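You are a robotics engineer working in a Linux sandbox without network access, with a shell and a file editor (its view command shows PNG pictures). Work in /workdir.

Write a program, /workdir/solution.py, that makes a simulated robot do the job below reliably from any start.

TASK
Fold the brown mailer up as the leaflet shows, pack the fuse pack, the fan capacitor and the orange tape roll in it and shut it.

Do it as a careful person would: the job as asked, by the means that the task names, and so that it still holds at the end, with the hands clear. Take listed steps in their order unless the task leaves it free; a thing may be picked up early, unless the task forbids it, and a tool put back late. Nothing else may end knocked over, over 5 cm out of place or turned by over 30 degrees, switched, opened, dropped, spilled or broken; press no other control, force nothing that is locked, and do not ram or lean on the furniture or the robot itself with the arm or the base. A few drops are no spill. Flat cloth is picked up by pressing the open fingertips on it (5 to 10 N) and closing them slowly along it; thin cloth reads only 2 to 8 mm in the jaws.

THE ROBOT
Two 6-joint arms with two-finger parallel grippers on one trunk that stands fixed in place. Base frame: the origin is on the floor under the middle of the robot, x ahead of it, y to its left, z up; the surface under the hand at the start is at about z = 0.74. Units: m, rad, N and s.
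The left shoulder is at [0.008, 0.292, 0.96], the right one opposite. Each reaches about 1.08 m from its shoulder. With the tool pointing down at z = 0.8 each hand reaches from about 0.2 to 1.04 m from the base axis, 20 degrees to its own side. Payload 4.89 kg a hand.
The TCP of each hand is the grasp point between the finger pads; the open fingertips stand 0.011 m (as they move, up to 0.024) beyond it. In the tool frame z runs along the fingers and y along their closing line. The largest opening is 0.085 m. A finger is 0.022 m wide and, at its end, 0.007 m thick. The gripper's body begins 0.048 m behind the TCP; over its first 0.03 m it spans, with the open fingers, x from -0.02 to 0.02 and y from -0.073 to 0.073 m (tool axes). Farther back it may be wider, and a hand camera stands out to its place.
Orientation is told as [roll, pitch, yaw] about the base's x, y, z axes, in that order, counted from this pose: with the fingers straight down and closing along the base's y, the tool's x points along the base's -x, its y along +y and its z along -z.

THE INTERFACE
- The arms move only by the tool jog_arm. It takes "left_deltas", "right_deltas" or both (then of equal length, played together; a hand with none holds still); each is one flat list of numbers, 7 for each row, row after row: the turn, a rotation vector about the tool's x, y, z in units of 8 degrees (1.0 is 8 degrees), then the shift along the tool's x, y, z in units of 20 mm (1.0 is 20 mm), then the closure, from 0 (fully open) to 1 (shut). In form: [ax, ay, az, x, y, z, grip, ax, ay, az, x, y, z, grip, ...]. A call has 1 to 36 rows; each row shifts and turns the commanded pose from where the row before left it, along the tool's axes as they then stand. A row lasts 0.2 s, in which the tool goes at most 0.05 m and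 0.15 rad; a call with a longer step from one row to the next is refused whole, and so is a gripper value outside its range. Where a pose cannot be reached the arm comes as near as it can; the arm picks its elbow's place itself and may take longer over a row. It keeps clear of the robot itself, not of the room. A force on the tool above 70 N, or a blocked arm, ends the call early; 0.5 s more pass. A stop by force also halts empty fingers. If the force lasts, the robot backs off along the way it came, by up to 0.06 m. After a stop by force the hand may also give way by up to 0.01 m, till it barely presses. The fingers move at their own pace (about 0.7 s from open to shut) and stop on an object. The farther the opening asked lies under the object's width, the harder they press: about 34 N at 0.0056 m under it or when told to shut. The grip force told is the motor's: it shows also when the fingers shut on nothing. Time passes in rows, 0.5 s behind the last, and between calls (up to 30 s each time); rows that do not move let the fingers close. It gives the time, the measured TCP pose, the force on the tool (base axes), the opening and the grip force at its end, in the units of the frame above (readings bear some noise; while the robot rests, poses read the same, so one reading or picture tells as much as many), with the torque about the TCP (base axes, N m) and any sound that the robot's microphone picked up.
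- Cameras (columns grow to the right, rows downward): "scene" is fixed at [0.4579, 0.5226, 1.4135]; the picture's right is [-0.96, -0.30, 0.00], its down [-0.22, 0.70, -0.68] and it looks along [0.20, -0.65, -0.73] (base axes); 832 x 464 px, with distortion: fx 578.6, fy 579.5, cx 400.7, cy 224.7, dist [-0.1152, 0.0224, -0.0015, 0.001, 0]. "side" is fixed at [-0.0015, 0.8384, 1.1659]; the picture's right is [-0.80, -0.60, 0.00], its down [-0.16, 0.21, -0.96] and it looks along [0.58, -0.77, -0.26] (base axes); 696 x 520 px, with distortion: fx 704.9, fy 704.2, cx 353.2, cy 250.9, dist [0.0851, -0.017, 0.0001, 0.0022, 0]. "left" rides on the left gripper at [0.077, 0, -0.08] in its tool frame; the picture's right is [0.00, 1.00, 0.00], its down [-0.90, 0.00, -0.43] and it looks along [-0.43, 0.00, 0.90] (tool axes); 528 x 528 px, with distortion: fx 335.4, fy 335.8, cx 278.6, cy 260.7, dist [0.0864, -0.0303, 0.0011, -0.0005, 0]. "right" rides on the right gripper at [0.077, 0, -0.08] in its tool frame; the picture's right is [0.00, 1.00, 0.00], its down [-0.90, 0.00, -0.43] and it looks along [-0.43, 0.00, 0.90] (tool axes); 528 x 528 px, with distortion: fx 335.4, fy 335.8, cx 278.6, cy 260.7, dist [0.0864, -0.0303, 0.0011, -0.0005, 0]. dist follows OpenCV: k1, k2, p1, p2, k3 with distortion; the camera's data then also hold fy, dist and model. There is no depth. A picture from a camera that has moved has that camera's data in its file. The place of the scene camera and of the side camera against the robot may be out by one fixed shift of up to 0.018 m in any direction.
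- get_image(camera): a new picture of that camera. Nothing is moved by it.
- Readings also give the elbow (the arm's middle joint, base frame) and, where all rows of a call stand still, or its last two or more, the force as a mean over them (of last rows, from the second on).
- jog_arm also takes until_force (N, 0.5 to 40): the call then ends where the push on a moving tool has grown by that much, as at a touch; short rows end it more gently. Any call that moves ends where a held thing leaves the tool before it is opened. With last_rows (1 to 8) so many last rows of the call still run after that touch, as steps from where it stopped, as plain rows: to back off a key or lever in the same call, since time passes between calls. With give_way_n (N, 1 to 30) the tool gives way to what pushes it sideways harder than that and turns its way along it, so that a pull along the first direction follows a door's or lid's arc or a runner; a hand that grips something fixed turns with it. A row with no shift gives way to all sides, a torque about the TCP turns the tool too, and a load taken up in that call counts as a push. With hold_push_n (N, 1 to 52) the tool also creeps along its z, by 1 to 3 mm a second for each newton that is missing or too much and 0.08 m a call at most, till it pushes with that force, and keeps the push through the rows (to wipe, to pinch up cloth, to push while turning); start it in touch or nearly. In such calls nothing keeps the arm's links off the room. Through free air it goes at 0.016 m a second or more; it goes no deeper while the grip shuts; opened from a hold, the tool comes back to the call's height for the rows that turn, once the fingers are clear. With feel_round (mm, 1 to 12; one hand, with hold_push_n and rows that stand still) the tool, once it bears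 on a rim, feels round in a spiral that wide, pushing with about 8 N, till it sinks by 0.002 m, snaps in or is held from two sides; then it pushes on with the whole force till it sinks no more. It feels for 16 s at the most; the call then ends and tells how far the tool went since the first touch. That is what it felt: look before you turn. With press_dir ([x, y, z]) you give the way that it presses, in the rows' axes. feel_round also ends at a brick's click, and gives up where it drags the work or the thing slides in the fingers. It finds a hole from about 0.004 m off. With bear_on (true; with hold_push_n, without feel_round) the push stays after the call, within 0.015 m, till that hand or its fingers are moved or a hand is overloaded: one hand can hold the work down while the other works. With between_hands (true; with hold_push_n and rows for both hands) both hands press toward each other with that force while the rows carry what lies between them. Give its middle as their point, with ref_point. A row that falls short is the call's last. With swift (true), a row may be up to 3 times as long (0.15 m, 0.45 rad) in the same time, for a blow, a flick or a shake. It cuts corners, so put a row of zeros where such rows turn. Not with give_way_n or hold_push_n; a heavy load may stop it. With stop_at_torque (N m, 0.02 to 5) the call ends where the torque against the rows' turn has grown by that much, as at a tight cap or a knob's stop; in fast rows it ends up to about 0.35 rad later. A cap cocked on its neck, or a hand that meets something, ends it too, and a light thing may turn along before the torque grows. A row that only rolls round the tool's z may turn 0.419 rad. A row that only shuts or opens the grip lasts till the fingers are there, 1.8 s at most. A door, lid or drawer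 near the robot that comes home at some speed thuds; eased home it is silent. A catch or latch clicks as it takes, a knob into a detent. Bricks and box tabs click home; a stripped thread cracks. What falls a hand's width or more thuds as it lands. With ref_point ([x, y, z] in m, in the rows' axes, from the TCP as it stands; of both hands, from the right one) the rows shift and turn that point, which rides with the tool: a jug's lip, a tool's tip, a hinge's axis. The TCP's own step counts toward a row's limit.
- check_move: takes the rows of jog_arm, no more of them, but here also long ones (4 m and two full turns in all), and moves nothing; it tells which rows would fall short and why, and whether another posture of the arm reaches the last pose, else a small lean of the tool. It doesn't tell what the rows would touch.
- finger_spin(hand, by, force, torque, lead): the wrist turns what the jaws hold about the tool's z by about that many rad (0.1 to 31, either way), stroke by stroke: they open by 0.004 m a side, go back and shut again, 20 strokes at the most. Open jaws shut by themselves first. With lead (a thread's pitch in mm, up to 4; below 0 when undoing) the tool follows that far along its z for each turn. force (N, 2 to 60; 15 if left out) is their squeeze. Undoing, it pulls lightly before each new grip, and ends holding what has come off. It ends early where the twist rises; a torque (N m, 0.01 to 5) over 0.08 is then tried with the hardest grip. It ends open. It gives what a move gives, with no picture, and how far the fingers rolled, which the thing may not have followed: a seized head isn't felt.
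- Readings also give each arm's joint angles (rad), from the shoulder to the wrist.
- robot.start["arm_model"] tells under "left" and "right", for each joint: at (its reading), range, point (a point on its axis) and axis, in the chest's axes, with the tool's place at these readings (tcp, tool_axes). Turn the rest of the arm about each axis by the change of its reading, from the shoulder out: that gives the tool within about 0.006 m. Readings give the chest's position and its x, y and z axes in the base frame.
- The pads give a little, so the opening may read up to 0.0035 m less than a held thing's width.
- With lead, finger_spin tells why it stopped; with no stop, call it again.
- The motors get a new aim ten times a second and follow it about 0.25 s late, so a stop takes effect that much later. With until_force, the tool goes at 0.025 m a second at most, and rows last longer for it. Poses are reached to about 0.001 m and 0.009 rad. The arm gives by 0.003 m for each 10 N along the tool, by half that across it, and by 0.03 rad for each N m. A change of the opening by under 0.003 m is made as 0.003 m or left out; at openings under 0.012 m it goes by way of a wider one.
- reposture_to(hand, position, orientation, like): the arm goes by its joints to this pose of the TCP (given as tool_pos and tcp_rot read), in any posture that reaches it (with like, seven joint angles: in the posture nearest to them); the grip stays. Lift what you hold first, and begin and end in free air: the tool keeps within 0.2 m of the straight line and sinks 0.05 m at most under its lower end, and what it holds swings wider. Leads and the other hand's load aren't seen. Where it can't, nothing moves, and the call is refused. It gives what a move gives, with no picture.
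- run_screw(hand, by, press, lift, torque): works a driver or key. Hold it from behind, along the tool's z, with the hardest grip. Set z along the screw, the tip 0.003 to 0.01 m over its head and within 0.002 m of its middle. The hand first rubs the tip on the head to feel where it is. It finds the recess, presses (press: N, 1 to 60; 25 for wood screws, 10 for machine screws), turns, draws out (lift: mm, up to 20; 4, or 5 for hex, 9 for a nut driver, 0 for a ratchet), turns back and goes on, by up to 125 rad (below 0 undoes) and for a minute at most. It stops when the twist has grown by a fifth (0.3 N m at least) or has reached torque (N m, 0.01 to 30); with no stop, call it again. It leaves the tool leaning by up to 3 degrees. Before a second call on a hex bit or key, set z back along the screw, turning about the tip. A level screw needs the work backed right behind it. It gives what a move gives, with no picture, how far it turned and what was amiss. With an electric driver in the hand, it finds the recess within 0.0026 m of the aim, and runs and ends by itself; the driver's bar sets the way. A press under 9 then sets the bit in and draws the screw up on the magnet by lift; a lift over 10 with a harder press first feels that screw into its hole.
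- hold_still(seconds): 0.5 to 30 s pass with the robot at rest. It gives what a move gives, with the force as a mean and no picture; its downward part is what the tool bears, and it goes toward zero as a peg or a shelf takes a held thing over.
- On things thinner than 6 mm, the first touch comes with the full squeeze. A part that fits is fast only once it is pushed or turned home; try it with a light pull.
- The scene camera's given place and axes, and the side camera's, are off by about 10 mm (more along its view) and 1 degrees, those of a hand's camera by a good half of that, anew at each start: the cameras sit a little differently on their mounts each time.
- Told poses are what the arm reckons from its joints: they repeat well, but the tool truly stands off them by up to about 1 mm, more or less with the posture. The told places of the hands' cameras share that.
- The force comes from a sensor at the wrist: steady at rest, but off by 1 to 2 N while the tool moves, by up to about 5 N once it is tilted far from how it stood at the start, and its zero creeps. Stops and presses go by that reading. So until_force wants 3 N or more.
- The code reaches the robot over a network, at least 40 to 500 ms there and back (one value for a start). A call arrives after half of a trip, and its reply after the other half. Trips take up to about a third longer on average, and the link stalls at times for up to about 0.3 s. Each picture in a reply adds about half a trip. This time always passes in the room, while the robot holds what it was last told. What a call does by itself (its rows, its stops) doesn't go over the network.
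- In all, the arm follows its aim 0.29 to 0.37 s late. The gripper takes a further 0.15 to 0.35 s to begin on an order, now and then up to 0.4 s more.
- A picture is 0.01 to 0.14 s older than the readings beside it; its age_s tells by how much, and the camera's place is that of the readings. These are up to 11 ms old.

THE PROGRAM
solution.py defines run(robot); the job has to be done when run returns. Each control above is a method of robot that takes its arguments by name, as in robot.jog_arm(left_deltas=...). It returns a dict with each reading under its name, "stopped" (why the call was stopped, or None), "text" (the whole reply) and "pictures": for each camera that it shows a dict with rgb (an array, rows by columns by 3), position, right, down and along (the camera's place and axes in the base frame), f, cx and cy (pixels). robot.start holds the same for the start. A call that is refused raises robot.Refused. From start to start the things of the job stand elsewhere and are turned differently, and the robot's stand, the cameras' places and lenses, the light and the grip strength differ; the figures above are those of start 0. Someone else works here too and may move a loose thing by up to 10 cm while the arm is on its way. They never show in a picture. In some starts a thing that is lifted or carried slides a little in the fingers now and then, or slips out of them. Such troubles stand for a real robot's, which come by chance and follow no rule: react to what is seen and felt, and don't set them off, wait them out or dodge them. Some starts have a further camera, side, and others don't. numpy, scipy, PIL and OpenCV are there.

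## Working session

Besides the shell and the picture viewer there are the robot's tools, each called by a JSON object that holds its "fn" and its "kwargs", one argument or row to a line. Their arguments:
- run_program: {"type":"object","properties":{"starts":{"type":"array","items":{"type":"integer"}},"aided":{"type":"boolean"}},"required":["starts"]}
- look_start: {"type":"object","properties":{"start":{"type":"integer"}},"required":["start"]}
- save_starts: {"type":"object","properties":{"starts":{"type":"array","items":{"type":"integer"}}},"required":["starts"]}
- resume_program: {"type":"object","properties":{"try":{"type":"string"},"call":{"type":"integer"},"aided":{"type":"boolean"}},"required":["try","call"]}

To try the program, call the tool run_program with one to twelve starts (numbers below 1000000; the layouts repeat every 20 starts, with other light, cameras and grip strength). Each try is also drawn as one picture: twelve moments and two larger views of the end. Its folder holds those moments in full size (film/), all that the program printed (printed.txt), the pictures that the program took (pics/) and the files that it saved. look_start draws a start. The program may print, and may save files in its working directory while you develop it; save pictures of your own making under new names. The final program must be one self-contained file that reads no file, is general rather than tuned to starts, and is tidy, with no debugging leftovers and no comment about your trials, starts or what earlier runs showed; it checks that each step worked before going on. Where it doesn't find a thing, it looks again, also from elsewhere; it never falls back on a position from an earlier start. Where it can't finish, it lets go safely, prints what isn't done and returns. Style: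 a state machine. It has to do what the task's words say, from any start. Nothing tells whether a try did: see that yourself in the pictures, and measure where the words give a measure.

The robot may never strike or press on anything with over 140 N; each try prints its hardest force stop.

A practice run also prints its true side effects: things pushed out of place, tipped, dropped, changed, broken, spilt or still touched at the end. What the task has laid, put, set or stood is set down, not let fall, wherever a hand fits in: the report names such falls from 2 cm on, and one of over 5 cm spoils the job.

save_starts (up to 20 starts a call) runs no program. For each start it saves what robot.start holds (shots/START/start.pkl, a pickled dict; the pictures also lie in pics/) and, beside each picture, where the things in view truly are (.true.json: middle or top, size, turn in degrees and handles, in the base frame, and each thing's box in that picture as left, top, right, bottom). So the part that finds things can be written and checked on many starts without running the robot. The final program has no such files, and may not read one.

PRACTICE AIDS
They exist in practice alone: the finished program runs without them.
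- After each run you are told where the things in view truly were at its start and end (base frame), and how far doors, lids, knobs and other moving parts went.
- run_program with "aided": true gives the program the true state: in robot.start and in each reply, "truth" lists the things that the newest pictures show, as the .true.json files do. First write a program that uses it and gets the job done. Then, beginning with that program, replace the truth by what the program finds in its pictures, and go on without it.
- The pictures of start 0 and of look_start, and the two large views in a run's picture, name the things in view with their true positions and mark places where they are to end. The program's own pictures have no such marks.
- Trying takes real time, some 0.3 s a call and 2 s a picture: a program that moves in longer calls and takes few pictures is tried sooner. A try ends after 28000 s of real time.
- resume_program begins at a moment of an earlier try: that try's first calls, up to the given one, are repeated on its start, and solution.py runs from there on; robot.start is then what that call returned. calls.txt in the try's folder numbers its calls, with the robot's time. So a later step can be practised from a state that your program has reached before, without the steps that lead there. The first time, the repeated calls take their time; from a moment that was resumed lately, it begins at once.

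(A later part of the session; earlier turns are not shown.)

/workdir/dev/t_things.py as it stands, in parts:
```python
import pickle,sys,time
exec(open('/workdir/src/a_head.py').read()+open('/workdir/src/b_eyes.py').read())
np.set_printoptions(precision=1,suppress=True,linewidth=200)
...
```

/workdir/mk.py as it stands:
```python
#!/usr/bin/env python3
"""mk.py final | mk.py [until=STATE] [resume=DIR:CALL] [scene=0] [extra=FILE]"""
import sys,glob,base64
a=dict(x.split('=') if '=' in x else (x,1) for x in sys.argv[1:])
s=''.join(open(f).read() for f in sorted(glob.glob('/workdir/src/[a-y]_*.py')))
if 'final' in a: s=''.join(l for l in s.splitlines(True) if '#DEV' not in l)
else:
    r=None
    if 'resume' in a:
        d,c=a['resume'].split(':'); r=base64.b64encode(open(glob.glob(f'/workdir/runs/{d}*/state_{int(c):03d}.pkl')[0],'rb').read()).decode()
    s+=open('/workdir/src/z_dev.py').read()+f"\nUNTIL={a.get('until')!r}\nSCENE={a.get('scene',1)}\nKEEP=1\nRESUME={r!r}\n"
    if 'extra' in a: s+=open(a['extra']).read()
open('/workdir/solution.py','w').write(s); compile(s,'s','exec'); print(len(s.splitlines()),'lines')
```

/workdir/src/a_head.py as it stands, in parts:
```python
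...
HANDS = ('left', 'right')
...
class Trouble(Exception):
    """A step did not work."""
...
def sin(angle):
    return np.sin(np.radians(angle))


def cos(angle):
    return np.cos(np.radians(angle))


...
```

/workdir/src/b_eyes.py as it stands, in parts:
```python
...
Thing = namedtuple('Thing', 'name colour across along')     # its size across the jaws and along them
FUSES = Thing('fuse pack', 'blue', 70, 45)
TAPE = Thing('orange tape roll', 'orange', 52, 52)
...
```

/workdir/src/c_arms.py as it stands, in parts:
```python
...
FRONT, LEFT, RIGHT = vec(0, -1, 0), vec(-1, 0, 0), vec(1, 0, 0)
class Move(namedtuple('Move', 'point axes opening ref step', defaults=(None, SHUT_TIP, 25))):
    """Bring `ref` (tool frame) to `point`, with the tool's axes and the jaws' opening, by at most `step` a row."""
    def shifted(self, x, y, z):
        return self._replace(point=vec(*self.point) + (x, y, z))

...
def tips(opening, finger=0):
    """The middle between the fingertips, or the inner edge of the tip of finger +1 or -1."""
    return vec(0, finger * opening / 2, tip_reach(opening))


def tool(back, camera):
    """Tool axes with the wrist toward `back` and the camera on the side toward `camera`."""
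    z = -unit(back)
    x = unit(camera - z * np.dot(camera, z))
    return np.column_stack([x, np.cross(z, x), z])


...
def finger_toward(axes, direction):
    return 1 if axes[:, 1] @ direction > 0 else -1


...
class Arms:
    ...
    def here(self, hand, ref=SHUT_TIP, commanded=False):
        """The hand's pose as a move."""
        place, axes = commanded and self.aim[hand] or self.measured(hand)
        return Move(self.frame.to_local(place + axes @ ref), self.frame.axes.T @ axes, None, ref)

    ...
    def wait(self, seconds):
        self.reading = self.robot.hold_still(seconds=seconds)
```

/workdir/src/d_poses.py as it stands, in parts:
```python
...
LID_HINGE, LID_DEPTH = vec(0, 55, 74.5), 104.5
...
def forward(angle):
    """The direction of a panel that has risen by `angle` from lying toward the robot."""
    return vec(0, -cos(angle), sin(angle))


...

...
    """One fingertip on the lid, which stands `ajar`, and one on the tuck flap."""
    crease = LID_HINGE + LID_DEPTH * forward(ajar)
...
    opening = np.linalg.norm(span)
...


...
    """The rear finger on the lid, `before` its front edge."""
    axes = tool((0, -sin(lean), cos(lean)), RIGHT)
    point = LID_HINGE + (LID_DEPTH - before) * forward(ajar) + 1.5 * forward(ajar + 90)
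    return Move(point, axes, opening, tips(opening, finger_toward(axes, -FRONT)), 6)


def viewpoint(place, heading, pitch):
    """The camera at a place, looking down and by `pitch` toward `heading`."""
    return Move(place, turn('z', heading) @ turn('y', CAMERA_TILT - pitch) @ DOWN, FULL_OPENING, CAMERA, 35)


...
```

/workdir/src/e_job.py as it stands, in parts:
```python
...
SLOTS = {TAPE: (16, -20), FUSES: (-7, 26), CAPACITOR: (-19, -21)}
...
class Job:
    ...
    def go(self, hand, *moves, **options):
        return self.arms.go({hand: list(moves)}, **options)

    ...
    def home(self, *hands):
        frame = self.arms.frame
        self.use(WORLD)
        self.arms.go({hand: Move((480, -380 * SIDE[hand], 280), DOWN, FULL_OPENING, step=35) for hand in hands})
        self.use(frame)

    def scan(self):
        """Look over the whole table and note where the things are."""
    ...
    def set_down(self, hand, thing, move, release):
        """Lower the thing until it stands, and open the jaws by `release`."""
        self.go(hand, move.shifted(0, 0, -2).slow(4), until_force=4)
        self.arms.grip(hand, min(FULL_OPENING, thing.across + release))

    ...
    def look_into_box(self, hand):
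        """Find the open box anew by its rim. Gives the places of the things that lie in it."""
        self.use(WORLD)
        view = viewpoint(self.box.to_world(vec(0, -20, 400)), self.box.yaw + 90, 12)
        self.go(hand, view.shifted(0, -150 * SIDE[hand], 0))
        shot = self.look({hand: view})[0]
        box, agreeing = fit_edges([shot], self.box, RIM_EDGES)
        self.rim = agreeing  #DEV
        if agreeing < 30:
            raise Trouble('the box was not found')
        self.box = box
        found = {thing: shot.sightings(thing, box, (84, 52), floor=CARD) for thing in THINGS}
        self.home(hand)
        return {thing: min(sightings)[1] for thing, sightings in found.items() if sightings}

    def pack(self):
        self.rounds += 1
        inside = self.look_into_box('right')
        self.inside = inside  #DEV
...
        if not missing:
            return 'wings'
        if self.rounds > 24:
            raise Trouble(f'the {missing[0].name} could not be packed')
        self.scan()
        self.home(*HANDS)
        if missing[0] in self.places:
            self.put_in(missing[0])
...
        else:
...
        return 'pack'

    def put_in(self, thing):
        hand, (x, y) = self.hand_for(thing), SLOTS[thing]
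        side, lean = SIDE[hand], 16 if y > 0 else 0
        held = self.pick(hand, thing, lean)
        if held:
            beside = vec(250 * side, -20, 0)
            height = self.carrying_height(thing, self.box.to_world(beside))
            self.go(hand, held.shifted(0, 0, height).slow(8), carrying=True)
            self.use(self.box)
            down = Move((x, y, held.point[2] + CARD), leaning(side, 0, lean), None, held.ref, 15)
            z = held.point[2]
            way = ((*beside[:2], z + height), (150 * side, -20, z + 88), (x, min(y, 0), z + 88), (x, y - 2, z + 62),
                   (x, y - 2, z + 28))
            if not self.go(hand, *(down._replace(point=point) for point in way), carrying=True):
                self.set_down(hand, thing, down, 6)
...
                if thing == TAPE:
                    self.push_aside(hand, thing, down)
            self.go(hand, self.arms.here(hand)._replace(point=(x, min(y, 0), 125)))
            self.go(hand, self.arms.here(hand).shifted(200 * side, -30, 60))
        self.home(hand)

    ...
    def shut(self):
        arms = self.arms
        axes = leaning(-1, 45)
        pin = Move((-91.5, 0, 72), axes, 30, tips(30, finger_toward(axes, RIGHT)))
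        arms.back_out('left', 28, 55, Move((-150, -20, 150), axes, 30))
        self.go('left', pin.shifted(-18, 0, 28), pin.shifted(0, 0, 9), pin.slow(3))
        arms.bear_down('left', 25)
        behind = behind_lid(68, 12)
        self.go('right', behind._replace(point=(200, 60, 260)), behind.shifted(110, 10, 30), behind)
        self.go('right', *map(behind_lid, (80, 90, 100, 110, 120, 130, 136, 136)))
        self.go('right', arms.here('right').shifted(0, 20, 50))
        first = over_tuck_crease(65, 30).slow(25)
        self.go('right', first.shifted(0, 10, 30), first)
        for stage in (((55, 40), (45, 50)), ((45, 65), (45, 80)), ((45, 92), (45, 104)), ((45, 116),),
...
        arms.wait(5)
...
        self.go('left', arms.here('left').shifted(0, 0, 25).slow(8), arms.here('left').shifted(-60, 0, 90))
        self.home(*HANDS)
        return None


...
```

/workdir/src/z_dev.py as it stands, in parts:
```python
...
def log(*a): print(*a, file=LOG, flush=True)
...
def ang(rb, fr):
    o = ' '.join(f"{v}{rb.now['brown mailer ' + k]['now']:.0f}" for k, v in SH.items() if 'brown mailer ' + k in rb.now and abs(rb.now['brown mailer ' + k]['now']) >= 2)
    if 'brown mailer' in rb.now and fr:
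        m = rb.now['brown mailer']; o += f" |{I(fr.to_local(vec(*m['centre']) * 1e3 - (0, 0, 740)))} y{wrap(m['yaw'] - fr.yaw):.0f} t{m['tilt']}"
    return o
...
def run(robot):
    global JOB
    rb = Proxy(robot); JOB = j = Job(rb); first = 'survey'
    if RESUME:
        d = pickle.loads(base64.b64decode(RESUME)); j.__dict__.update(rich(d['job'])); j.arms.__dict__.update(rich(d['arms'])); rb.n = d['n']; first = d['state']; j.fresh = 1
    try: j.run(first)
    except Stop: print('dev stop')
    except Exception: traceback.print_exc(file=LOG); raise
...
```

{"fn": "resume_program", "kwargs": {
  "try": "runs/038_start3",
  "call": 211,
  "aided": true
}}

```text
start 3: the program ran to its end; ended at 639 s after 73 calls; force stops 0; side effects: none; picture: runs/039_start3/film.png
truly, at the start (base frame, m): brown mailer middle [0.502, -0.002, 0.741], turned -92.0 degrees; fuse pack middle [0.675, 0.303, 0.749], turned -14.0 degrees; brown mailer inside top [0.506, -0.002, 0.743], turned -92.0 degrees; fan capacitor middle [0.686, -0.216, 0.749], turned 53.0 degrees; orange tape roll middle [0.462, -0.308, 0.749], turned -75.0 degrees; brown mailer left lid wing middle [0.684, 0.102, 0.741], turned to 0.0 degrees (shut 90.0, open 0.0); brown mailer left back ear middle [0.594, 0.109, 0.741], turned to 0.0 degrees (shut 90.0, open 0.0); brown mailer left inner wall middle [0.508, 0.207, 0.741], turned to 0.0 degrees (shut 90.0, open 0.0); brown mailer left wall top middle [0.507, 0.168, 0.741], turned to 0.0 degrees (shut 90.0, open 0.0); brown mailer left outer wall middle [0.506, 0.128, 0.741], turned to -0.0 degrees (shut 90.0, open 0.0); brown mailer lid middle [0.682, -0.007, 0.741], turned to -0.0 degrees (shut 90.0, open 0.0); brown mailer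 tuck flap middle [0.767, -0.01, 0.741], turned to -0.0 degrees (shut 90.0, open 0.0); brown mailer back wall middle [0.593, -0.005, 0.741], turned to -0.0 degrees (shut 90.0, open 0.0); mailer leaflet middle [0.956, 0.023, 0.873], turned -94.0 degrees; brown mailer left front ear middle [0.416, 0.114, 0.741], turned to -0.0 degrees (shut 90.0, open 0.0); brown mailer right inner wall middle [0.496, -0.211, 0.741], turned to 0.0 degrees (shut 90.0, open 0.0)
truly, at the end (base frame, m): brown mailer middle [0.571, 0.001, 0.741], turned -92.0 degrees; fuse pack middle [0.588, 0.008, 0.752], turned 0.0 degrees; brown mailer inside top [0.575, 0.001, 0.743], turned -92.0 degrees; fan capacitor middle [0.75, -0.308, 0.749], turned 91.0 degrees; orange tape roll middle [0.55, -0.041, 0.752], turned -78.0 degrees; brown mailer right wall top middle [0.568, -0.089, 0.815], turned to 76.9 degrees (shut 90.0, open 0.0); brown mailer left wall top middle [0.574, 0.091, 0.814], turned to 93.0 degrees (shut 90.0, open 0.0); brown mailer left lid wing middle [0.569, 0.082, 0.823], turned to 93.1 degrees (shut 90.0, open 0.0); brown mailer right lid wing middle [0.563, -0.079, 0.823], turned to 93.2 degrees (shut 90.0, open 0.0); brown mailer left front ear middle [0.545, 0.092, 0.776], turned to 90.0 degrees (shut 90.0, open 0.0); brown mailer right front ear middle [0.538, -0.088, 0.776], turned to 89.5 degrees (shut 90.0, open 0.0); brown mailer left outer wall middle [0.574, 0.095, 0.778], turned to 89.7 degrees (shut 90.0, open 0.0); brown mailer right outer wall middle [0.568, -0.092, 0.778], turned to 89.8 degrees (shut 90.0, open 0.0); brown mailer right inner wall middle [0.568, -0.085, 0.78], turned to 102.4 degrees (shut 90.0, open 0.0); brown mailer left inner wall middle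 [0.574, 0.087, 0.778], turned to 86.5 degrees (shut 90.0, open 0.0); brown mailer right back ear middle [0.597, -0.09, 0.776], turned to 89.5 degrees (shut 90.0, open 0.0)
truly, parts that move: brown mailer left lid wing turns from 90 (shut) to 0 (open) degrees: 0 at the start, 0 to 163.6 on the way, 93.1 at the end; brown mailer left back ear turns from 90 (shut) to 0 (open) degrees: 0 at the start, -12.4 to 169.2 on the way, 90 at the end; brown mailer left inner wall turns from 90 (shut) to 0 (open) degrees: 0 at the start, 0 to 109.3 on the way, 86.5 at the end; brown mailer left wall top turns from 90 (shut) to 0 (open) degrees: 0 at the start, 0 to 99.1 on the way, 93 at the end; brown mailer left outer wall turns from 90 (shut) to 0 (open) degrees: -0 at the start, -2.7 to 90.5 on the way, 89.7 at the end; brown mailer lid turns from 90 (shut) to 0 (open) degrees: -0 at the start, -25.7 to 86.6 on the way, 53.1 at the end; brown mailer tuck flap turns from 90 (shut) to 0 (open) degrees: -0 at the start, -1 to 114.9 on the way, 51.4 at the end; brown mailer back wall turns from 90 (shut) to 0 (open) degrees: -0 at the start, -0 to 149 on the way, 90.9 at the end
The mailer is folded, packed and shut.
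```

```bash
cd /workdir; grep -v -E " pic |home:|scan:" runs/039*/log.txt | sed -E 's/ (l|r)(fe|be|o|t|i)[0-9]+//g' | cut -c1-250 | tail -70; grep "pic right" runs/039*/log.txt | tr '\n' ' '
```

```text
== pack after call 211 box [561 2 -90] edge [348 0 0] |[2 -1 2] y-0 t0 {'fuse': '[695 334 0]', 'oran': '[434 -344 -45]', 'fan ': '[751 -304 0]'} 49 {} true {'fuse': '[-330 137 9]', 'fan ': '[311 188 9]', 'oran': '[44 -20 12]'}
212 look_into_box:1072 r[540 -148 400]e[-1 1 0]w85.3/0 F[0 0 0][-1 0 1] F90 B89 L-7 |[2 -1 2] y-0 t0 
213 look_into_box:1073 r[541 1 400]e[0 -1 0]w85.3/0 F[0 0 0][0 0 1] F90 B89 L-7 |[2 -1 2] y-0 t0 
223 pick:887 l[695 334 115]e[0 0 0]w85.3/0 F[0 0 -1][0 0 0] B89 L-7 |[1 -1 2] y-0 t0 
225 pick:896 l[695 334 34]e[0 0 0]w71.2/0 F[0 0 0][0 0 0] B89 L-7 |[1 -1 2] y-0 t0 
226 pick:897 l[695 334 9]e[0 0 1]w71.2/0 F[0 0 0][0 0 0] F90 B89 L-7 |[1 -1 2] y-0 t0 
227 pick:899 l[696 334 7]e[0 0 1]w44.8/3 F[0 0 0][0 0 0] F90 B89 L-7 |[1 -1 2] y-0 t0 
228 pick:899 l[696 334 7]e[0 0 1]w44.4/10 F[0 0 1][0 0 0] F90 B89 L-7 |[1 -1 2] y-0 t0 
229 put_in:1105 l[695 334 19]e[0 0 1]w44.4/10 F[-1 0 -1][0 0 0] B89 L-7 |[1 -1 2] y-0 t0 
231 put_in:1111 l[-7 24 35]e[0 0 -1]w44.4/10 F[0 0 -1][0 0 0] F90 B89 L-7 |[0 8 2] y-2 t0 
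232 set_down:923 l[-7 26 12]e[0 0 3]w44.4/10 F[0 0 0][0 0 0] F90 B89 |[0 9 2] y-2 t0 stopped in row 7 (left hand): TOUCH
233 set_down:924 l[-7 26 10]e[0 0 0]w51.2/0 F[0 0 0][0 0 0] F90 B89 |[0 9 2] y-2 t0 
234 put_in:1115 l[-6 0 125]e[1 0 0]w51.2/0 F[0 1 -1][0 0 0] F90 B89 L-7 |[0 9 2] y-2 t0 
235 put_in:1116 l[-206 -30 186]e[0 0 1]w51.2/0 F[1 0 -1][0 0 0] F90 B89 L-7 |[0 9 2] y-2 t0 
== pack after call 237 box [561 1 -90] edge [348 0 0] |[0 9 2] y-2 t0 {'fuse': '[695 334 0]', 'fan ': '[751 -305 0]'} 62 {'oran': '[42 -17]', 'fan ': '[56 -35]'} true {'fuse': '[-8 26 12]', 'fan ': '[311 187 9]', 'oran': '[42 -12 12]'}
238 look_into_box:1072 r[539 -147 399]e[-1 1 -1]w85.3/0 F[0 0 -1][0 0 1] F90 B89 L-7 |[0 9 2] y-2 t0 
239 look_into_box:1073 r[540 1 400]e[-1 0 0]w85.3/0 F[0 0 -1][0 0 1] F90 B89 L-7 |[0 9 2] y-2 t0 
== wings after call 242 box [571 2 -92] edge [348 0 0] |[1 0 2] y0 t0 {'fuse': '[695 334 0]', 'fan ': '[751 -305 0]'} 58 {'fuse': '[-8 17]', 'oran': '[43 -16]', 'fan ': '[54 -35]'} true {'fuse': '[-7 16 12]', 'fan ': '[303 191 9]', 'oran': '[44 -20 1
243 wings:1135 r[149 -57 141]e[-1 -1 1]w30.4/0 F[0 0 -1][1 0 -1] F90 B89 L-7 |[1 0 2] y0 t0 
244 hold_side:1037 r[90 -16 49]e[0 0 -1]w30.4/0 F[0 0 0][0 0 -1] F90 B89 L-7 |[1 0 2] y0 t0 
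245 hold_side:1038 r[90 -16 49]e[0 0 0]w9.6/23 F[0 0 -1][0 1 0] F90 B89 L-7 |[-1 0 2] y0 t0 
246 wings:1140 l[-111 103 122]e[-1 0 0]w0.0/18 F[1 2 -1][0 1 0] F90 B89 |[-1 -1 2] y0 t0 
247 bend_flap:991 l[-40 44 128]e[0 0 0]w0.0/19 F[0 1 -1][1 1 -1] F90 L-10 lw164 |[0 0 2] y-1 t0 
249 bend_flap:994 l[-199 30 159]e[0 -1 -1]w0.0/19 F[1 2 -1][1 0 -2] F90 B89 L-8 lw93 |[-1 0 2] y0 t0 
250 wings:1135 l[-150 -56 139]e[0 0 -1]w30.0/0 F[0 1 -1][0 1 -1] F90 B89 L-8 lw93 |[-1 0 2] y0 t0 
251 hold_side:1037 l[-90 -16 50]e[0 0 0]w30.0/0 F[0 0 0][0 0 -1] lw93 |[-1 0 2] y0 t0 
252 hold_side:1038 l[-90 -16 50]e[0 0 0]w9.6/23 F[-1 0 0][1 0 -1] lw93 |[0 -1 2] y0 t0 
253 wings:1138 r[200 0 171]e[0 0 1]w0.0/19 F[0 -1 2][0 1 0] F90 B89 L-8 lw93 |[0 0 2] y0 t0 
254 wings:1140 r[110 103 121]e[0 0 -1]w0.0/18 F[1 0 0][0 1 0] F90 B89 lw93 |[0 -1 2] y0 t0 
255 bend_flap:991 r[40 43 128]e[0 0 0]w0.0/19 F[0 1 0][1 1 0] F90 L-10 lw93 rw164 |[0 0 2] y0 t0 
257 bend_flap:994 r[199 32 159]e[0 0 0]w0.0/18 F[1 0 -1][-1 1 0] F90 B89 L-8 lw93 rw93 |[0 0 2] y0 t0 
== tuck after call 258 box [571 2 -92] edge [348 0 0] F90 B89 L-8 lw93 rw93 |[0 0 2] y0 t0 {'fuse': '[695 334 0]', 'fan ': '[751 -305 0]'} 58 {'fuse': '[-8 17]', 'oran': '[43 -16]', 'fan ': '[54 -35]'} true 
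259 tuck:1145 r[150 60 280]e[0 0 0]w70.8/0 F[1 1 -1][0 1 0] F90 B89 L-8 lw93 |[0 0 2] y0 t0 
260 tuck:1146 r[15 74 208]e[0 0 0]w3.2/18 F[0 1 0][-1 0 1] F90 B89 L-7 lw93 rw93 |[0 0 2] y0 t0 
261 tuck:1148 r[15 88 179]e[0 -1 4]w3.2/18 F[0 2 0][2 1 3] F90 B85 L-25 T91 lw93 rw93 |[1 1 2] y0 t0 
263 tuck:1150 r[16 35 198]e[1 0 0]w3.2/18 F[-1 -1 0][3 2 0] F90 B91 L-4 T54 lw93 rw93 |[0 0 2] y0 t0 
264 tuck:1151 r[15 -14 239]e[0 0 -1]w40.0/0 F[0 0 0][0 2 -2] F90 B91 L-8 T50 lw93 rw93 |[1 1 2] y0 t0 
== shut after call 265 box [571 2 -92] edge [348 0 0] F90 B91 L-8 T50 lw93 rw93 |[1 1 2] y0 t0 {'fuse': '[695 334 0]', 'fan ': '[751 -305 0]'} 58 {'fuse': '[-8 17]', 'oran': '[43 -16]', 'fan ': '[54 -35]'} true 
266 shut:1158 l[-150 -20 150]e[0 0 0]w30.8/0 F[1 2 -1][0 2 -2] F90 L-8 T50 lw93 rw93 |[1 1 1] y0 t0 
267 shut:1159 l[-91 0 74]e[0 0 2]w31.6/2 F[0 1 5][0 1 -2] F90 B91 L-8 T50 lw93 rw93 |[1 1 1] y0 t0 
268 shut:1160 l[-101 0 62]e[0 0 7]w32.8/7 F[1 -1 17][0 2 -2] F90 B91 L-8 T50 lw93 rw93 |[1 1 1] y0 t0 
269 shut:1160 l[-101 0 61]e[0 0 8]w34.0/10 F[0 -2 22][0 2 -2] F90 B91 L-8 T50 lw93 rw93 |[1 1 1] y0 t0 
270 shut:1162 r[45 109 141]e[0 -1 0]w0.0/19 F[1 -2 22][-1 0 1] F90 B91 L-8 T50 lw93 rw93 |[1 1 1] y0 t0 
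271 shut:1163 r[19 2 138]e[0 0 1]w0.0/19 F[0 -2 22][1 2 2] L44 T50 lw93 rw93 |[1 1 1] y0 t0 
272 shut:1164 r[19 22 187]e[0 0 0]w0.0/18 F[0 -2 22][-1 1 0] F90 B91 L20 T50 lw93 rw93 |[1 1 1] y0 t0 
273 shut:1166 r[0 0 169]e[0 0 0]w73.6/0 F[0 -2 22][0 -1 2] F90 B91 L20 T50 lw93 rw93 |[1 1 1] y0 t0 
274 shut:1169 r[0 -29 137]e[0 1 0]w70.4/1 F[0 -2 22][0 0 3] F90 L40 T57 lw93 rw93 |[1 1 1] y0 t0 
275 shut:1169 r[0 -26 127]e[0 1 1]w60.4/1 F[0 -2 22][1 -1 2] F90 L44 T79 lw93 rw93 |[1 1 1] y0 t0 
276 shut:1169 r[-1 -20 119]e[-1 0 0]w50.4/1 F[0 -1 22][1 -2 2] F90 L45 T103 lw93 rw93 |[1 1 1] y0 t0 
277 shut:1169 r[0 -17 117]e[0 -1 0]w44.8/0 F[0 -1 22][0 -1 1] F90 L46 T115 lw93 rw93 |[1 1 1] y0 t0 
278 shut:1169 r[0 -25 99]e[0 0 0]w42.8/0 F[0 -1 22][0 -2 0] F90 L58 T115 lw93 rw93 |[1 1 1] y0 t0 
279 shut:1170 r[-1 -13 103]e[-1 0 0]w60.8/1 F[0 -2 22][0 1 1] F89 L64 T70 lw93 rw93 |[1 1 1] y0 t0 
280 shut:1171 r[0 -22 77]e[0 3 3]w52.8/3 F[0 -1 22][1 2 11] F91 L86 T51 lw93 rw93 |[1 1 1] y0 t0 
282 shut:1173 r[0 -24 134]e[0 1 -2]w50.8/0 F[0 -1 22][0 0 0] F91 L53 T51 lw93 rw93 |[1 1 1] y0 t0 
283 shut:1174 l[-161 0 152]e[0 0 0]w30.0/0 F[0 2 -1][0 0 0] F91 L53 T51 lw93 rw93 |[1 1 1] y0 t0 
== end 284 lw93 rw93 |[1 1 1] y0 t0
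214 pic right 218 pic right 221 pic right 240 pic right 
```

```bash
cd /workdir; python3 - <<'E'
s=open('src/b_eyes.py').read()
s=s.replace("'blue', 45, 70)","'blue', 70, 45)")
open('src/b_eyes.py','w').write(s)
s=open('src/d_poses.py').read()
a=s.index("def over_tuck_crease"); b=s.index("def viewpoint")
s=s[:a]+'''def over_tuck_crease(ajar, tuck):
    """One fingertip on the lid, which stands `ajar`, and one on the tuck flap."""
    crease = LID_HINGE + LID_DEPTH * forward(ajar)
    on_top = crease - 30 * forward(ajar) + 1.5 * forward(ajar + 90)
    on_tuck = crease + 37 * forward(ajar - tuck) + 1.5 * forward(ajar - tuck + 90)
    span = on_top - on_tuck
    opening = np.linalg.norm(span)
    return Move((on_top + on_tuck) / 2, tool((0, -span[2], span[1]), RIGHT), opening, tips(opening), 6)


def on_lid(ajar, lean, before, opening):
    """The rear finger on the lid, `before` its front edge."""
    axes = tool((0, -sin(lean), cos(lean)), RIGHT)
    point = LID_HINGE + (LID_DEPTH - before) * forward(ajar) + 1.5 * forward(ajar + 90)
    return Move(point, axes, opening, tips(opening, finger_toward(axes, -FRONT)), 6)


'''+s[b:]
open('src/d_poses.py','w').write(s)
s=open('src/e_job.py').read()
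a=s.index("        for stage in (((55, 40)"); b=s.index("        self.go('left', arms.here('left').shifted(0, 0, 25)")
s=s[:a]+'''        for stage in (((55, 40), (45, 50)), ((45, 65), (45, 80)), ((45, 92), (45, 104)), ((45, 116),),
                      ((38, 116), (31, 116), (24, 116))):
            self.go('right', *(over_tuck_crease(*angles) for angles in stage))
        opening = arms.opening['right']
        self.go('right', *(on_lid(*place, opening) for place in (
            (22, 35, 30), (18, 20, 28), (13, 5, 24), (8, 0, 22), (3, 0, 22), (0, 0, 22), (-2, 0, 22), (-2, 0, 22))))
        arms.wait(5)
        self.go('right', arms.here('right').shifted(0, 0, 60))
'''+s[b:]
a=s.index("    def pack(self):"); b=s.index("    def put_in")
s=s[:a]+'''    def pack(self):
        self.rounds += 1
        inside = self.look_into_box('right')
        self.inside = inside  #DEV
        missing = [thing for thing in SLOTS if thing not in self.packed]
        if not missing:
            return 'wings'
        if self.rounds > 24:
            raise Trouble(f'the {missing[0].name} could not be packed')
        self.scan()
        self.home(*HANDS)
        if missing[0] in self.places:
            self.put_in(missing[0])
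        elif missing[0] in inside:
            self.packed.append(missing[0])
        else:
            raise Trouble(f'the {missing[0].name} was not found')
        return 'pack'

'''+s[b:]
s=s.replace("""                self.set_down(hand, thing, down, 6)
""","""                self.set_down(hand, thing, down, 6)
                self.packed.append(thing)
""")
s=s.replace("""        self.home(hand)
        return {thing""","""        self.home(hand)
        return {thing""")
open('src/e_job.py','w').write(s)
s=open('src/z_dev.py').read()
s=s.replace("""    log('== end', rb.n, ang(rb, j.box))""","""    rb.get_image(camera='scene'); log('== end', rb.n, ang(rb, j.box))""")
open('src/z_dev.py','w').write(s)
E
./mk.py
```

```text
1267 lines
```

{"fn": "run_program", "kwargs": {
  "starts": [0,8,11,13],
  "aided": true
}}

```text
start 0: the program ran to its end; ended at 346 s after 135 calls; force stops 0; side effects: pk box front is still touched; picture: runs/040_start0/film.png
truly, at the start (base frame, m): brown mailer middle [0.702, -0.205, 0.741], turned -40.0 degrees; fuse pack middle [0.553, 0.174, 0.749], turned 85.0 degrees; brown mailer inside top [0.704, -0.202, 0.743], turned -40.0 degrees; fan capacitor middle [0.647, -0.406, 0.749], turned -152.0 degrees; orange tape roll middle [0.815, -0.445, 0.749], turned 2.0 degrees; brown mailer left inner wall middle [0.541, -0.072, 0.741], turned to 0.0 degrees (shut 90.0, open 0.0); brown mailer left wall top middle [0.571, -0.097, 0.741], turned to 0.0 degrees (shut 90.0, open 0.0); brown mailer left back ear middle [0.671, -0.064, 0.741], turned to 0.0 degrees (shut 90.0, open 0.0); brown mailer left lid wing middle [0.731, 0.002, 0.741], turned to 0.0 degrees (shut 90.0, open 0.0); brown mailer left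 outer wall middle [0.601, -0.122, 0.741], turned to -0.0 degrees (shut 90.0, open 0.0); brown mailer right front ear middle [0.733, -0.346, 0.741], turned to -0.0 degrees (shut 90.0, open 0.0); brown mailer front wall middle [0.644, -0.275, 0.741], turned to 0.0 degrees (shut 90.0, open 0.0); brown mailer left front ear middle [0.557, -0.201, 0.741], turned to -0.0 degrees (shut 90.0, open 0.0); brown mailer back wall middle [0.759, -0.135, 0.741], turned to -0.0 degrees (shut 90.0, open 0.0); brown mailer lid middle [0.816, -0.067, 0.741], turned to -0.0 degrees (shut 90.0, open 0.0)
truly, at the end (base frame, m): brown mailer middle [0.561, 0.001, 0.742], turned -90.0 degrees; fuse pack middle [0.696, 0.331, 0.749], turned 90.0 degrees; brown mailer inside top [0.565, 0.001, 0.744], turned -90.0 degrees; fan capacitor middle [0.686, -0.444, 0.749], turned -90.0 degrees; orange tape roll middle [0.815, -0.445, 0.749], turned 2.0 degrees; brown mailer front wall middle [0.507, 0.001, 0.778], turned to 90.0 degrees (shut 90.0, open 0.0); brown mailer right inner wall middle [0.561, -0.104, 0.817], turned to 64.9 degrees (shut 90.0, open 0.0); brown mailer right wall top middle [0.562, -0.138, 0.801], turned to 44.2 degrees (shut 90.0, open 0.0); brown mailer left front ear middle [0.507, 0.115, 0.778], turned to 0.1 degrees (shut 90.0, open 0.0); brown mailer right lid wing middle [0.639, -0.108, 0.864], turned to 0.2 degrees (shut 90.0, open 0.0); brown mailer right front ear middle [0.531, -0.089, 0.777], turned to 89.5 degrees (shut 90.0, open 0.0); brown mailer right back ear middle [0.596, -0.09, 0.78], turned to 87.8 degrees (shut 90.0, open 0.0); brown mailer right outer wall middle [0.561, -0.115, 0.77], turned to 51.0 degrees (shut 90.0, open 0.0); brown mailer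 lid middle [0.638, 0.001, 0.865], turned to -7.2 degrees (shut 90.0, open 0.0); brown mailer back wall middle [0.62, 0.001, 0.779], turned to 82.3 degrees (shut 90.0, open 0.0); brown mailer left outer wall middle [0.561, 0.131, 0.743], turned to 0.3 degrees (shut 90.0, open 0.0)
truly, parts that move: brown mailer left inner wall turns from 90 (shut) to 0 (open) degrees: 0 at the start, 0 to 0 on the way, 0 at the end; brown mailer left wall top turns from 90 (shut) to 0 (open) degrees: 0 at the start, 0 to 0.3 on the way, 0.3 at the end; brown mailer left back ear turns from 90 (shut) to 0 (open) degrees: 0 at the start, -12 to 0.1 on the way, -12 at the end; brown mailer left lid wing turns from 90 (shut) to 0 (open) degrees: 0 at the start, 0 to 0.1 on the way, 0.1 at the end; brown mailer left outer wall turns from 90 (shut) to 0 (open) degrees: -0 at the start, -2.4 to 2.6 on the way, 0.3 at the end; brown mailer right front ear turns from 90 (shut) to 0 (open) degrees: -0 at the start, -0 to 170.4 on the way, 89.5 at the end; brown mailer front wall turns from 90 (shut) to 0 (open) degrees: 0 at the start, 0 to 119.1 on the way, 90 at the end; brown mailer left front ear turns from 90 (shut) to 0 (open) degrees: -0 at the start, -0 to 0.1 on the way, 0.1 at the end
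Not done: stopped at "right_side" because the tabs did not click home.

start 8: the program ran to its end; ended at 197 s after 86 calls; force stops 0; side effects: pk box front is still touched; picture: runs/040_start8/film.png
truly, at the start (base frame, m): brown mailer middle [0.681, -0.017, 0.741], turned -115.0 degrees; fuse pack middle [0.682, 0.294, 0.749], turned 149.0 degrees; brown mailer inside top [0.685, -0.019, 0.743], turned -115.0 degrees; fan capacitor middle [0.704, -0.316, 0.749], turned 123.0 degrees; orange tape roll middle [0.654, -0.429, 0.749], turned 76.0 degrees; brown mailer left inner wall middle [0.771, 0.171, 0.741], turned to 0.0 degrees (shut 90.0, open 0.0); brown mailer left wall top middle [0.754, 0.136, 0.741], turned to 0.0 degrees (shut 90.0, open 0.0); brown mailer left front ear middle [0.65, 0.124, 0.741], turned to -0.0 degrees (shut 90.0, open 0.0); brown mailer left outer wall middle [0.737, 0.1, 0.741], turned to -0.0 degrees (shut 90.0, open 0.0); brown mailer left back ear middle [0.811, 0.047, 0.741], turned to 0.0 degrees (shut 90.0, open 0.0); brown mailer front wall middle [0.6, 0.021, 0.741], turned to 0.0 degrees (shut 90.0, open 0.0); brown mailer right inner wall middle [0.592, -0.206, 0.741], turned to 0.0 degrees (shut 90.0, open 0.0); brown mailer left lid wing middle [0.89, 0.004, 0.741], turned to 0.0 degrees (shut 90.0, open 0.0); brown mailer back wall middle [0.763, -0.056, 0.741], turned to -0.0 degrees (shut 90.0, open 0.0); brown mailer right wall top middle [0.608, -0.171, 0.741], turned to 0.0 degrees (shut 90.0, open 0.0); brown mailer right outer wall middle [0.625, -0.135, 0.741], turned to -0.0 degrees (shut 90.0, open 0.0)
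truly, at the end (base frame, m): brown mailer middle [0.68, -0.014, 0.782], turned -90.0 degrees; fuse pack middle [0.715, 0.336, 0.749], turned 90.0 degrees; brown mailer inside top [0.678, -0.014, 0.778], turned -90.0 degrees; fan capacitor middle [0.704, -0.316, 0.749], turned 123.0 degrees; orange tape roll middle [0.681, -0.468, 0.749], turned 75.0 degrees; brown mailer front wall middle [0.74, -0.014, 0.849], turned to 0.5 degrees (shut 90.0, open 0.0); brown mailer left front ear middle [0.74, 0.1, 0.849], turned to 0.0 degrees (shut 90.0, open 0.0); brown mailer lid middle [0.769, -0.014, 0.742], turned to 0.4 degrees (shut 90.0, open 0.0); brown mailer left lid wing middle [0.769, 0.095, 0.742], turned to 0.0 degrees (shut 90.0, open 0.0); brown mailer left outer wall middle [0.681, 0.116, 0.782], turned to -0.0 degrees (shut 90.0, open 0.0); brown mailer right inner wall middle [0.679, -0.223, 0.782], turned to 0.0 degrees (shut 90.0, open 0.0); brown mailer back wall middle [0.681, -0.014, 0.742], turned to 131.4 degrees (shut 90.0, open 0.0); brown mailer right front ear middle [0.739, -0.128, 0.849], turned to 0.0 degrees (shut 90.0, open 0.0); brown mailer tuck flap middle [0.854, -0.015, 0.742], turned to -0.0 degrees (shut 90.0, open 0.0); brown mailer left back ear middle [0.68, 0.1, 0.742], turned to 0.0 degrees (shut 90.0, open 0.0); brown mailer left wall top middle [0.681, 0.156, 0.782], turned to -0.0 degrees (shut 90.0, open 0.0)
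truly, parts that move: brown mailer left inner wall turns from 90 (shut) to 0 (open) degrees: 0 at the start, 0 to 0 on the way, -0 at the end; brown mailer left wall top turns from 90 (shut) to 0 (open) degrees: 0 at the start, 0 to 0 on the way, -0 at the end; brown mailer left front ear turns from 90 (shut) to 0 (open) degrees: -0 at the start, -0 to -0 on the way, 0 at the end; brown mailer left outer wall turns from 90 (shut) to 0 (open) degrees: -0 at the start, -0 to 0.1 on the way, -0 at the end; brown mailer left back ear turns from 90 (shut) to 0 (open) degrees: 0 at the start, 0 to 0 on the way, 0 at the end; brown mailer front wall turns from 90 (shut) to 0 (open) degrees: 0 at the start, 0 to 6.1 on the way, 0.5 at the end; brown mailer right inner wall turns from 90 (shut) to 0 (open) degrees: 0 at the start, 0 to 0 on the way, 0 at the end; brown mailer left lid wing turns from 90 (shut) to 0 (open) degrees: 0 at the start, 0 to 0 on the way, 0 at the end
Not done: stopped at "raise_walls" because a pose is out of reach.

start 11: the program ran to its end; ended at 390 s after 175 calls; force stops 0; side effects: pk box right side is still touched; pk box right inner is still touched; picture: runs/040_start11/film.png
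truly, at the start (base frame, m): brown mailer middle [0.649, 0.153, 0.741], turned 146.0 degrees; fuse pack middle [0.709, 0.355, 0.749], turned 87.0 degrees; brown mailer inside top [0.647, 0.15, 0.743], turned 146.0 degrees; fan capacitor middle [0.631, -0.259, 0.749], turned -57.0 degrees; orange tape roll middle [0.712, -0.323, 0.749], turned 170.0 degrees; brown mailer right front ear middle [0.604, 0.291, 0.741], turned to -0.0 degrees (shut 90.0, open 0.0); brown mailer right outer wall middle [0.541, 0.226, 0.741], turned to -0.0 degrees (shut 90.0, open 0.0); brown mailer front wall middle [0.699, 0.228, 0.741], turned to -0.0 degrees (shut 90.0, open 0.0); brown mailer right wall top middle [0.508, 0.248, 0.741], turned to 0.0 degrees (shut 90.0, open 0.0); brown mailer right inner wall middle [0.475, 0.269, 0.741], turned to 0.0 degrees (shut 90.0, open 0.0); brown mailer right back ear middle [0.505, 0.143, 0.741], turned to 0.0 degrees (shut 90.0, open 0.0); brown mailer left lid wing middle [0.641, -0.056, 0.741], turned to 0.0 degrees (shut 90.0, open 0.0); brown mailer back wall middle [0.599, 0.078, 0.741], turned to -0.0 degrees (shut 90.0, open 0.0); brown mailer left front ear middle [0.794, 0.164, 0.741], turned to -0.0 degrees (shut 90.0, open 0.0); brown mailer tuck flap middle [0.502, -0.067, 0.741], turned to -0.0 degrees (shut 90.0, open 0.0); brown mailer left outer wall middle [0.757, 0.081, 0.741], turned to -0.0 degrees (shut 90.0, open 0.0)
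truly, at the end (base frame, m): brown mailer middle [0.561, 0.0, 0.742], turned -90.0 degrees; fuse pack middle [0.709, 0.355, 0.749], turned 87.0 degrees; brown mailer inside top [0.565, 0.001, 0.743], turned -90.0 degrees; fan capacitor middle [0.681, -0.436, 0.749], turned -91.0 degrees; orange tape roll middle [0.712, -0.323, 0.749], turned 170.0 degrees; brown mailer right wall top middle [0.561, -0.09, 0.814], turned to 92.6 degrees (shut 90.0, open 0.0); brown mailer right inner wall middle [0.561, -0.086, 0.778], turned to 87.8 degrees (shut 90.0, open 0.0); brown mailer right outer wall middle [0.561, -0.093, 0.778], turned to 89.7 degrees (shut 90.0, open 0.0); brown mailer right front ear middle [0.531, -0.09, 0.777], turned to 89.5 degrees (shut 90.0, open 0.0); brown mailer right back ear middle [0.592, -0.09, 0.777], turned to 89.5 degrees (shut 90.0, open 0.0); brown mailer left wall top middle [0.561, 0.091, 0.814], turned to 93.7 degrees (shut 90.0, open 0.0); brown mailer left lid wing middle [0.625, 0.11, 0.866], turned to 0.2 degrees (shut 90.0, open 0.0); brown mailer left inner wall middle [0.561, 0.087, 0.778], turned to 85.7 degrees (shut 90.0, open 0.0); brown mailer left outer wall middle [0.561, 0.094, 0.778], turned to 89.6 degrees (shut 90.0, open 0.0); brown mailer left front ear middle [0.531, 0.091, 0.777], turned to 89.5 degrees (shut 90.0, open 0.0); brown mailer left back ear middle [0.591, 0.091, 0.777], turned to 89.5 degrees (shut 90.0, open 0.0)
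truly, parts that move: brown mailer right front ear turns from 90 (shut) to 0 (open) degrees: -0 at the start, -0 to 171.1 on the way, 89.5 at the end; brown mailer right outer wall turns from 90 (shut) to 0 (open) degrees: -0 at the start, -0.7 to 90.5 on the way, 89.7 at the end; brown mailer front wall turns from 90 (shut) to 0 (open) degrees: -0 at the start, -0 to 119.4 on the way, 89.8 at the end; brown mailer right wall top turns from 90 (shut) to 0 (open) degrees: 0 at the start, 0 to 94.3 on the way, 92.6 at the end; brown mailer right inner wall turns from 90 (shut) to 0 (open) degrees: 0 at the start, 0 to 109.9 on the way, 87.8 at the end; brown mailer right back ear turns from 90 (shut) to 0 (open) degrees: 0 at the start, -39.9 to 155 on the way, 89.5 at the end; brown mailer left lid wing turns from 90 (shut) to 0 (open) degrees: 0 at the start, 0 to 0.2 on the way, 0.2 at the end; brown mailer back wall turns from 90 (shut) to 0 (open) degrees: -0 at the start, -0 to 151.7 on the way, 88.6 at the end
Not done: stopped at "left_side" because the tabs did not click home.

start 13: the program ran to its end; ended at 149 s after 76 calls; force stops 0; side effects: pk box front is still touched; picture: runs/040_start13/film.png
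truly, at the start (base frame, m): brown mailer middle [0.73, -0.014, 0.741], turned -81.0 degrees; fuse pack middle [0.577, 0.23, 0.749], turned -163.0 degrees; brown mailer inside top [0.734, -0.014, 0.743], turned -81.0 degrees; fan capacitor middle [0.765, -0.354, 0.749], turned 119.0 degrees; orange tape roll middle [0.586, -0.181, 0.749], turned 90.0 degrees; brown mailer right inner wall middle [0.764, -0.221, 0.741], turned to 0.0 degrees (shut 90.0, open 0.0); brown mailer right wall top middle [0.758, -0.182, 0.741], turned to 0.0 degrees (shut 90.0, open 0.0); brown mailer right front ear middle [0.661, -0.141, 0.741], turned to -0.0 degrees (shut 90.0, open 0.0); brown mailer right outer wall middle [0.752, -0.143, 0.741], turned to -0.0 degrees (shut 90.0, open 0.0); brown mailer right back ear middle [0.837, -0.112, 0.741], turned to 0.0 degrees (shut 90.0, open 0.0); brown mailer left front ear middle [0.624, 0.084, 0.741], turned to -0.0 degrees (shut 90.0, open 0.0); brown mailer front wall middle [0.641, -0.029, 0.741], turned to 0.0 degrees (shut 90.0, open 0.0); brown mailer left inner wall middle [0.696, 0.192, 0.741], turned to 0.0 degrees (shut 90.0, open 0.0); brown mailer left wall top middle [0.703, 0.153, 0.741], turned to 0.0 degrees (shut 90.0, open 0.0); brown mailer left outer wall middle [0.709, 0.114, 0.741], turned to -0.0 degrees (shut 90.0, open 0.0); brown mailer right lid wing middle [0.925, -0.093, 0.741], turned to 0.0 degrees (shut 90.0, open 0.0)
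truly, at the end (base frame, m): brown mailer middle [0.674, -0.014, 0.781], turned -89.0 degrees; fuse pack middle [0.714, 0.336, 0.749], turned -90.0 degrees; brown mailer inside top [0.672, -0.014, 0.777], turned -89.0 degrees; fan capacitor middle [0.765, -0.354, 0.749], turned 119.0 degrees; orange tape roll middle [0.698, -0.451, 0.749], turned 90.0 degrees; brown mailer front wall middle [0.737, -0.013, 0.846], turned to 0.1 degrees (shut 90.0, open 0.0); brown mailer left front ear middle [0.735, 0.101, 0.845], turned to 0.0 degrees (shut 90.0, open 0.0); brown mailer lid middle [0.762, -0.013, 0.742], turned to 0.4 degrees (shut 90.0, open 0.0); brown mailer left lid wing middle [0.76, 0.096, 0.742], turned to 0.0 degrees (shut 90.0, open 0.0); brown mailer left outer wall middle [0.673, 0.116, 0.781], turned to -0.0 degrees (shut 90.0, open 0.0); brown mailer back wall middle [0.673, -0.014, 0.742], turned to 133.4 degrees (shut 90.0, open 0.0); brown mailer right inner wall middle [0.676, -0.223, 0.781], turned to -0.0 degrees (shut 90.0, open 0.0); brown mailer right front ear middle [0.737, -0.127, 0.845], turned to 0.0 degrees (shut 90.0, open 0.0); brown mailer tuck flap middle [0.847, -0.012, 0.742], turned to -0.0 degrees (shut 90.0, open 0.0); brown mailer left back ear middle [0.671, 0.1, 0.742], turned to 0.0 degrees (shut 90.0, open 0.0); brown mailer left wall top middle [0.672, 0.156, 0.781], turned to 0.0 degrees (shut 90.0, open 0.0)
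truly, parts that move: brown mailer right inner wall turns from 90 (shut) to 0 (open) degrees: 0 at the start, 0 to 0 on the way, -0 at the end; brown mailer right wall top turns from 90 (shut) to 0 (open) degrees: 0 at the start, 0 to 0 on the way, -0 at the end; brown mailer right front ear turns from 90 (shut) to 0 (open) degrees: -0 at the start, -0 to -0 on the way, 0 at the end; brown mailer right outer wall turns from 90 (shut) to 0 (open) degrees: -0 at the start, -0 to 0.3 on the way, 0.3 at the end; brown mailer right back ear turns from 90 (shut) to 0 (open) degrees: 0 at the start, 0 to 0.1 on the way, 0.1 at the end; brown mailer left front ear turns from 90 (shut) to 0 (open) degrees: -0 at the start, -0 to -0 on the way, 0 at the end; brown mailer front wall turns from 90 (shut) to 0 (open) degrees: 0 at the start, -0.2 to 5.9 on the way, 0.1 at the end; brown mailer left inner wall turns from 90 (shut) to 0 (open) degrees: 0 at the start, 0 to 0 on the way, -0 at the end
Not done: stopped at "raise_walls" because a pose is out of reach.
```

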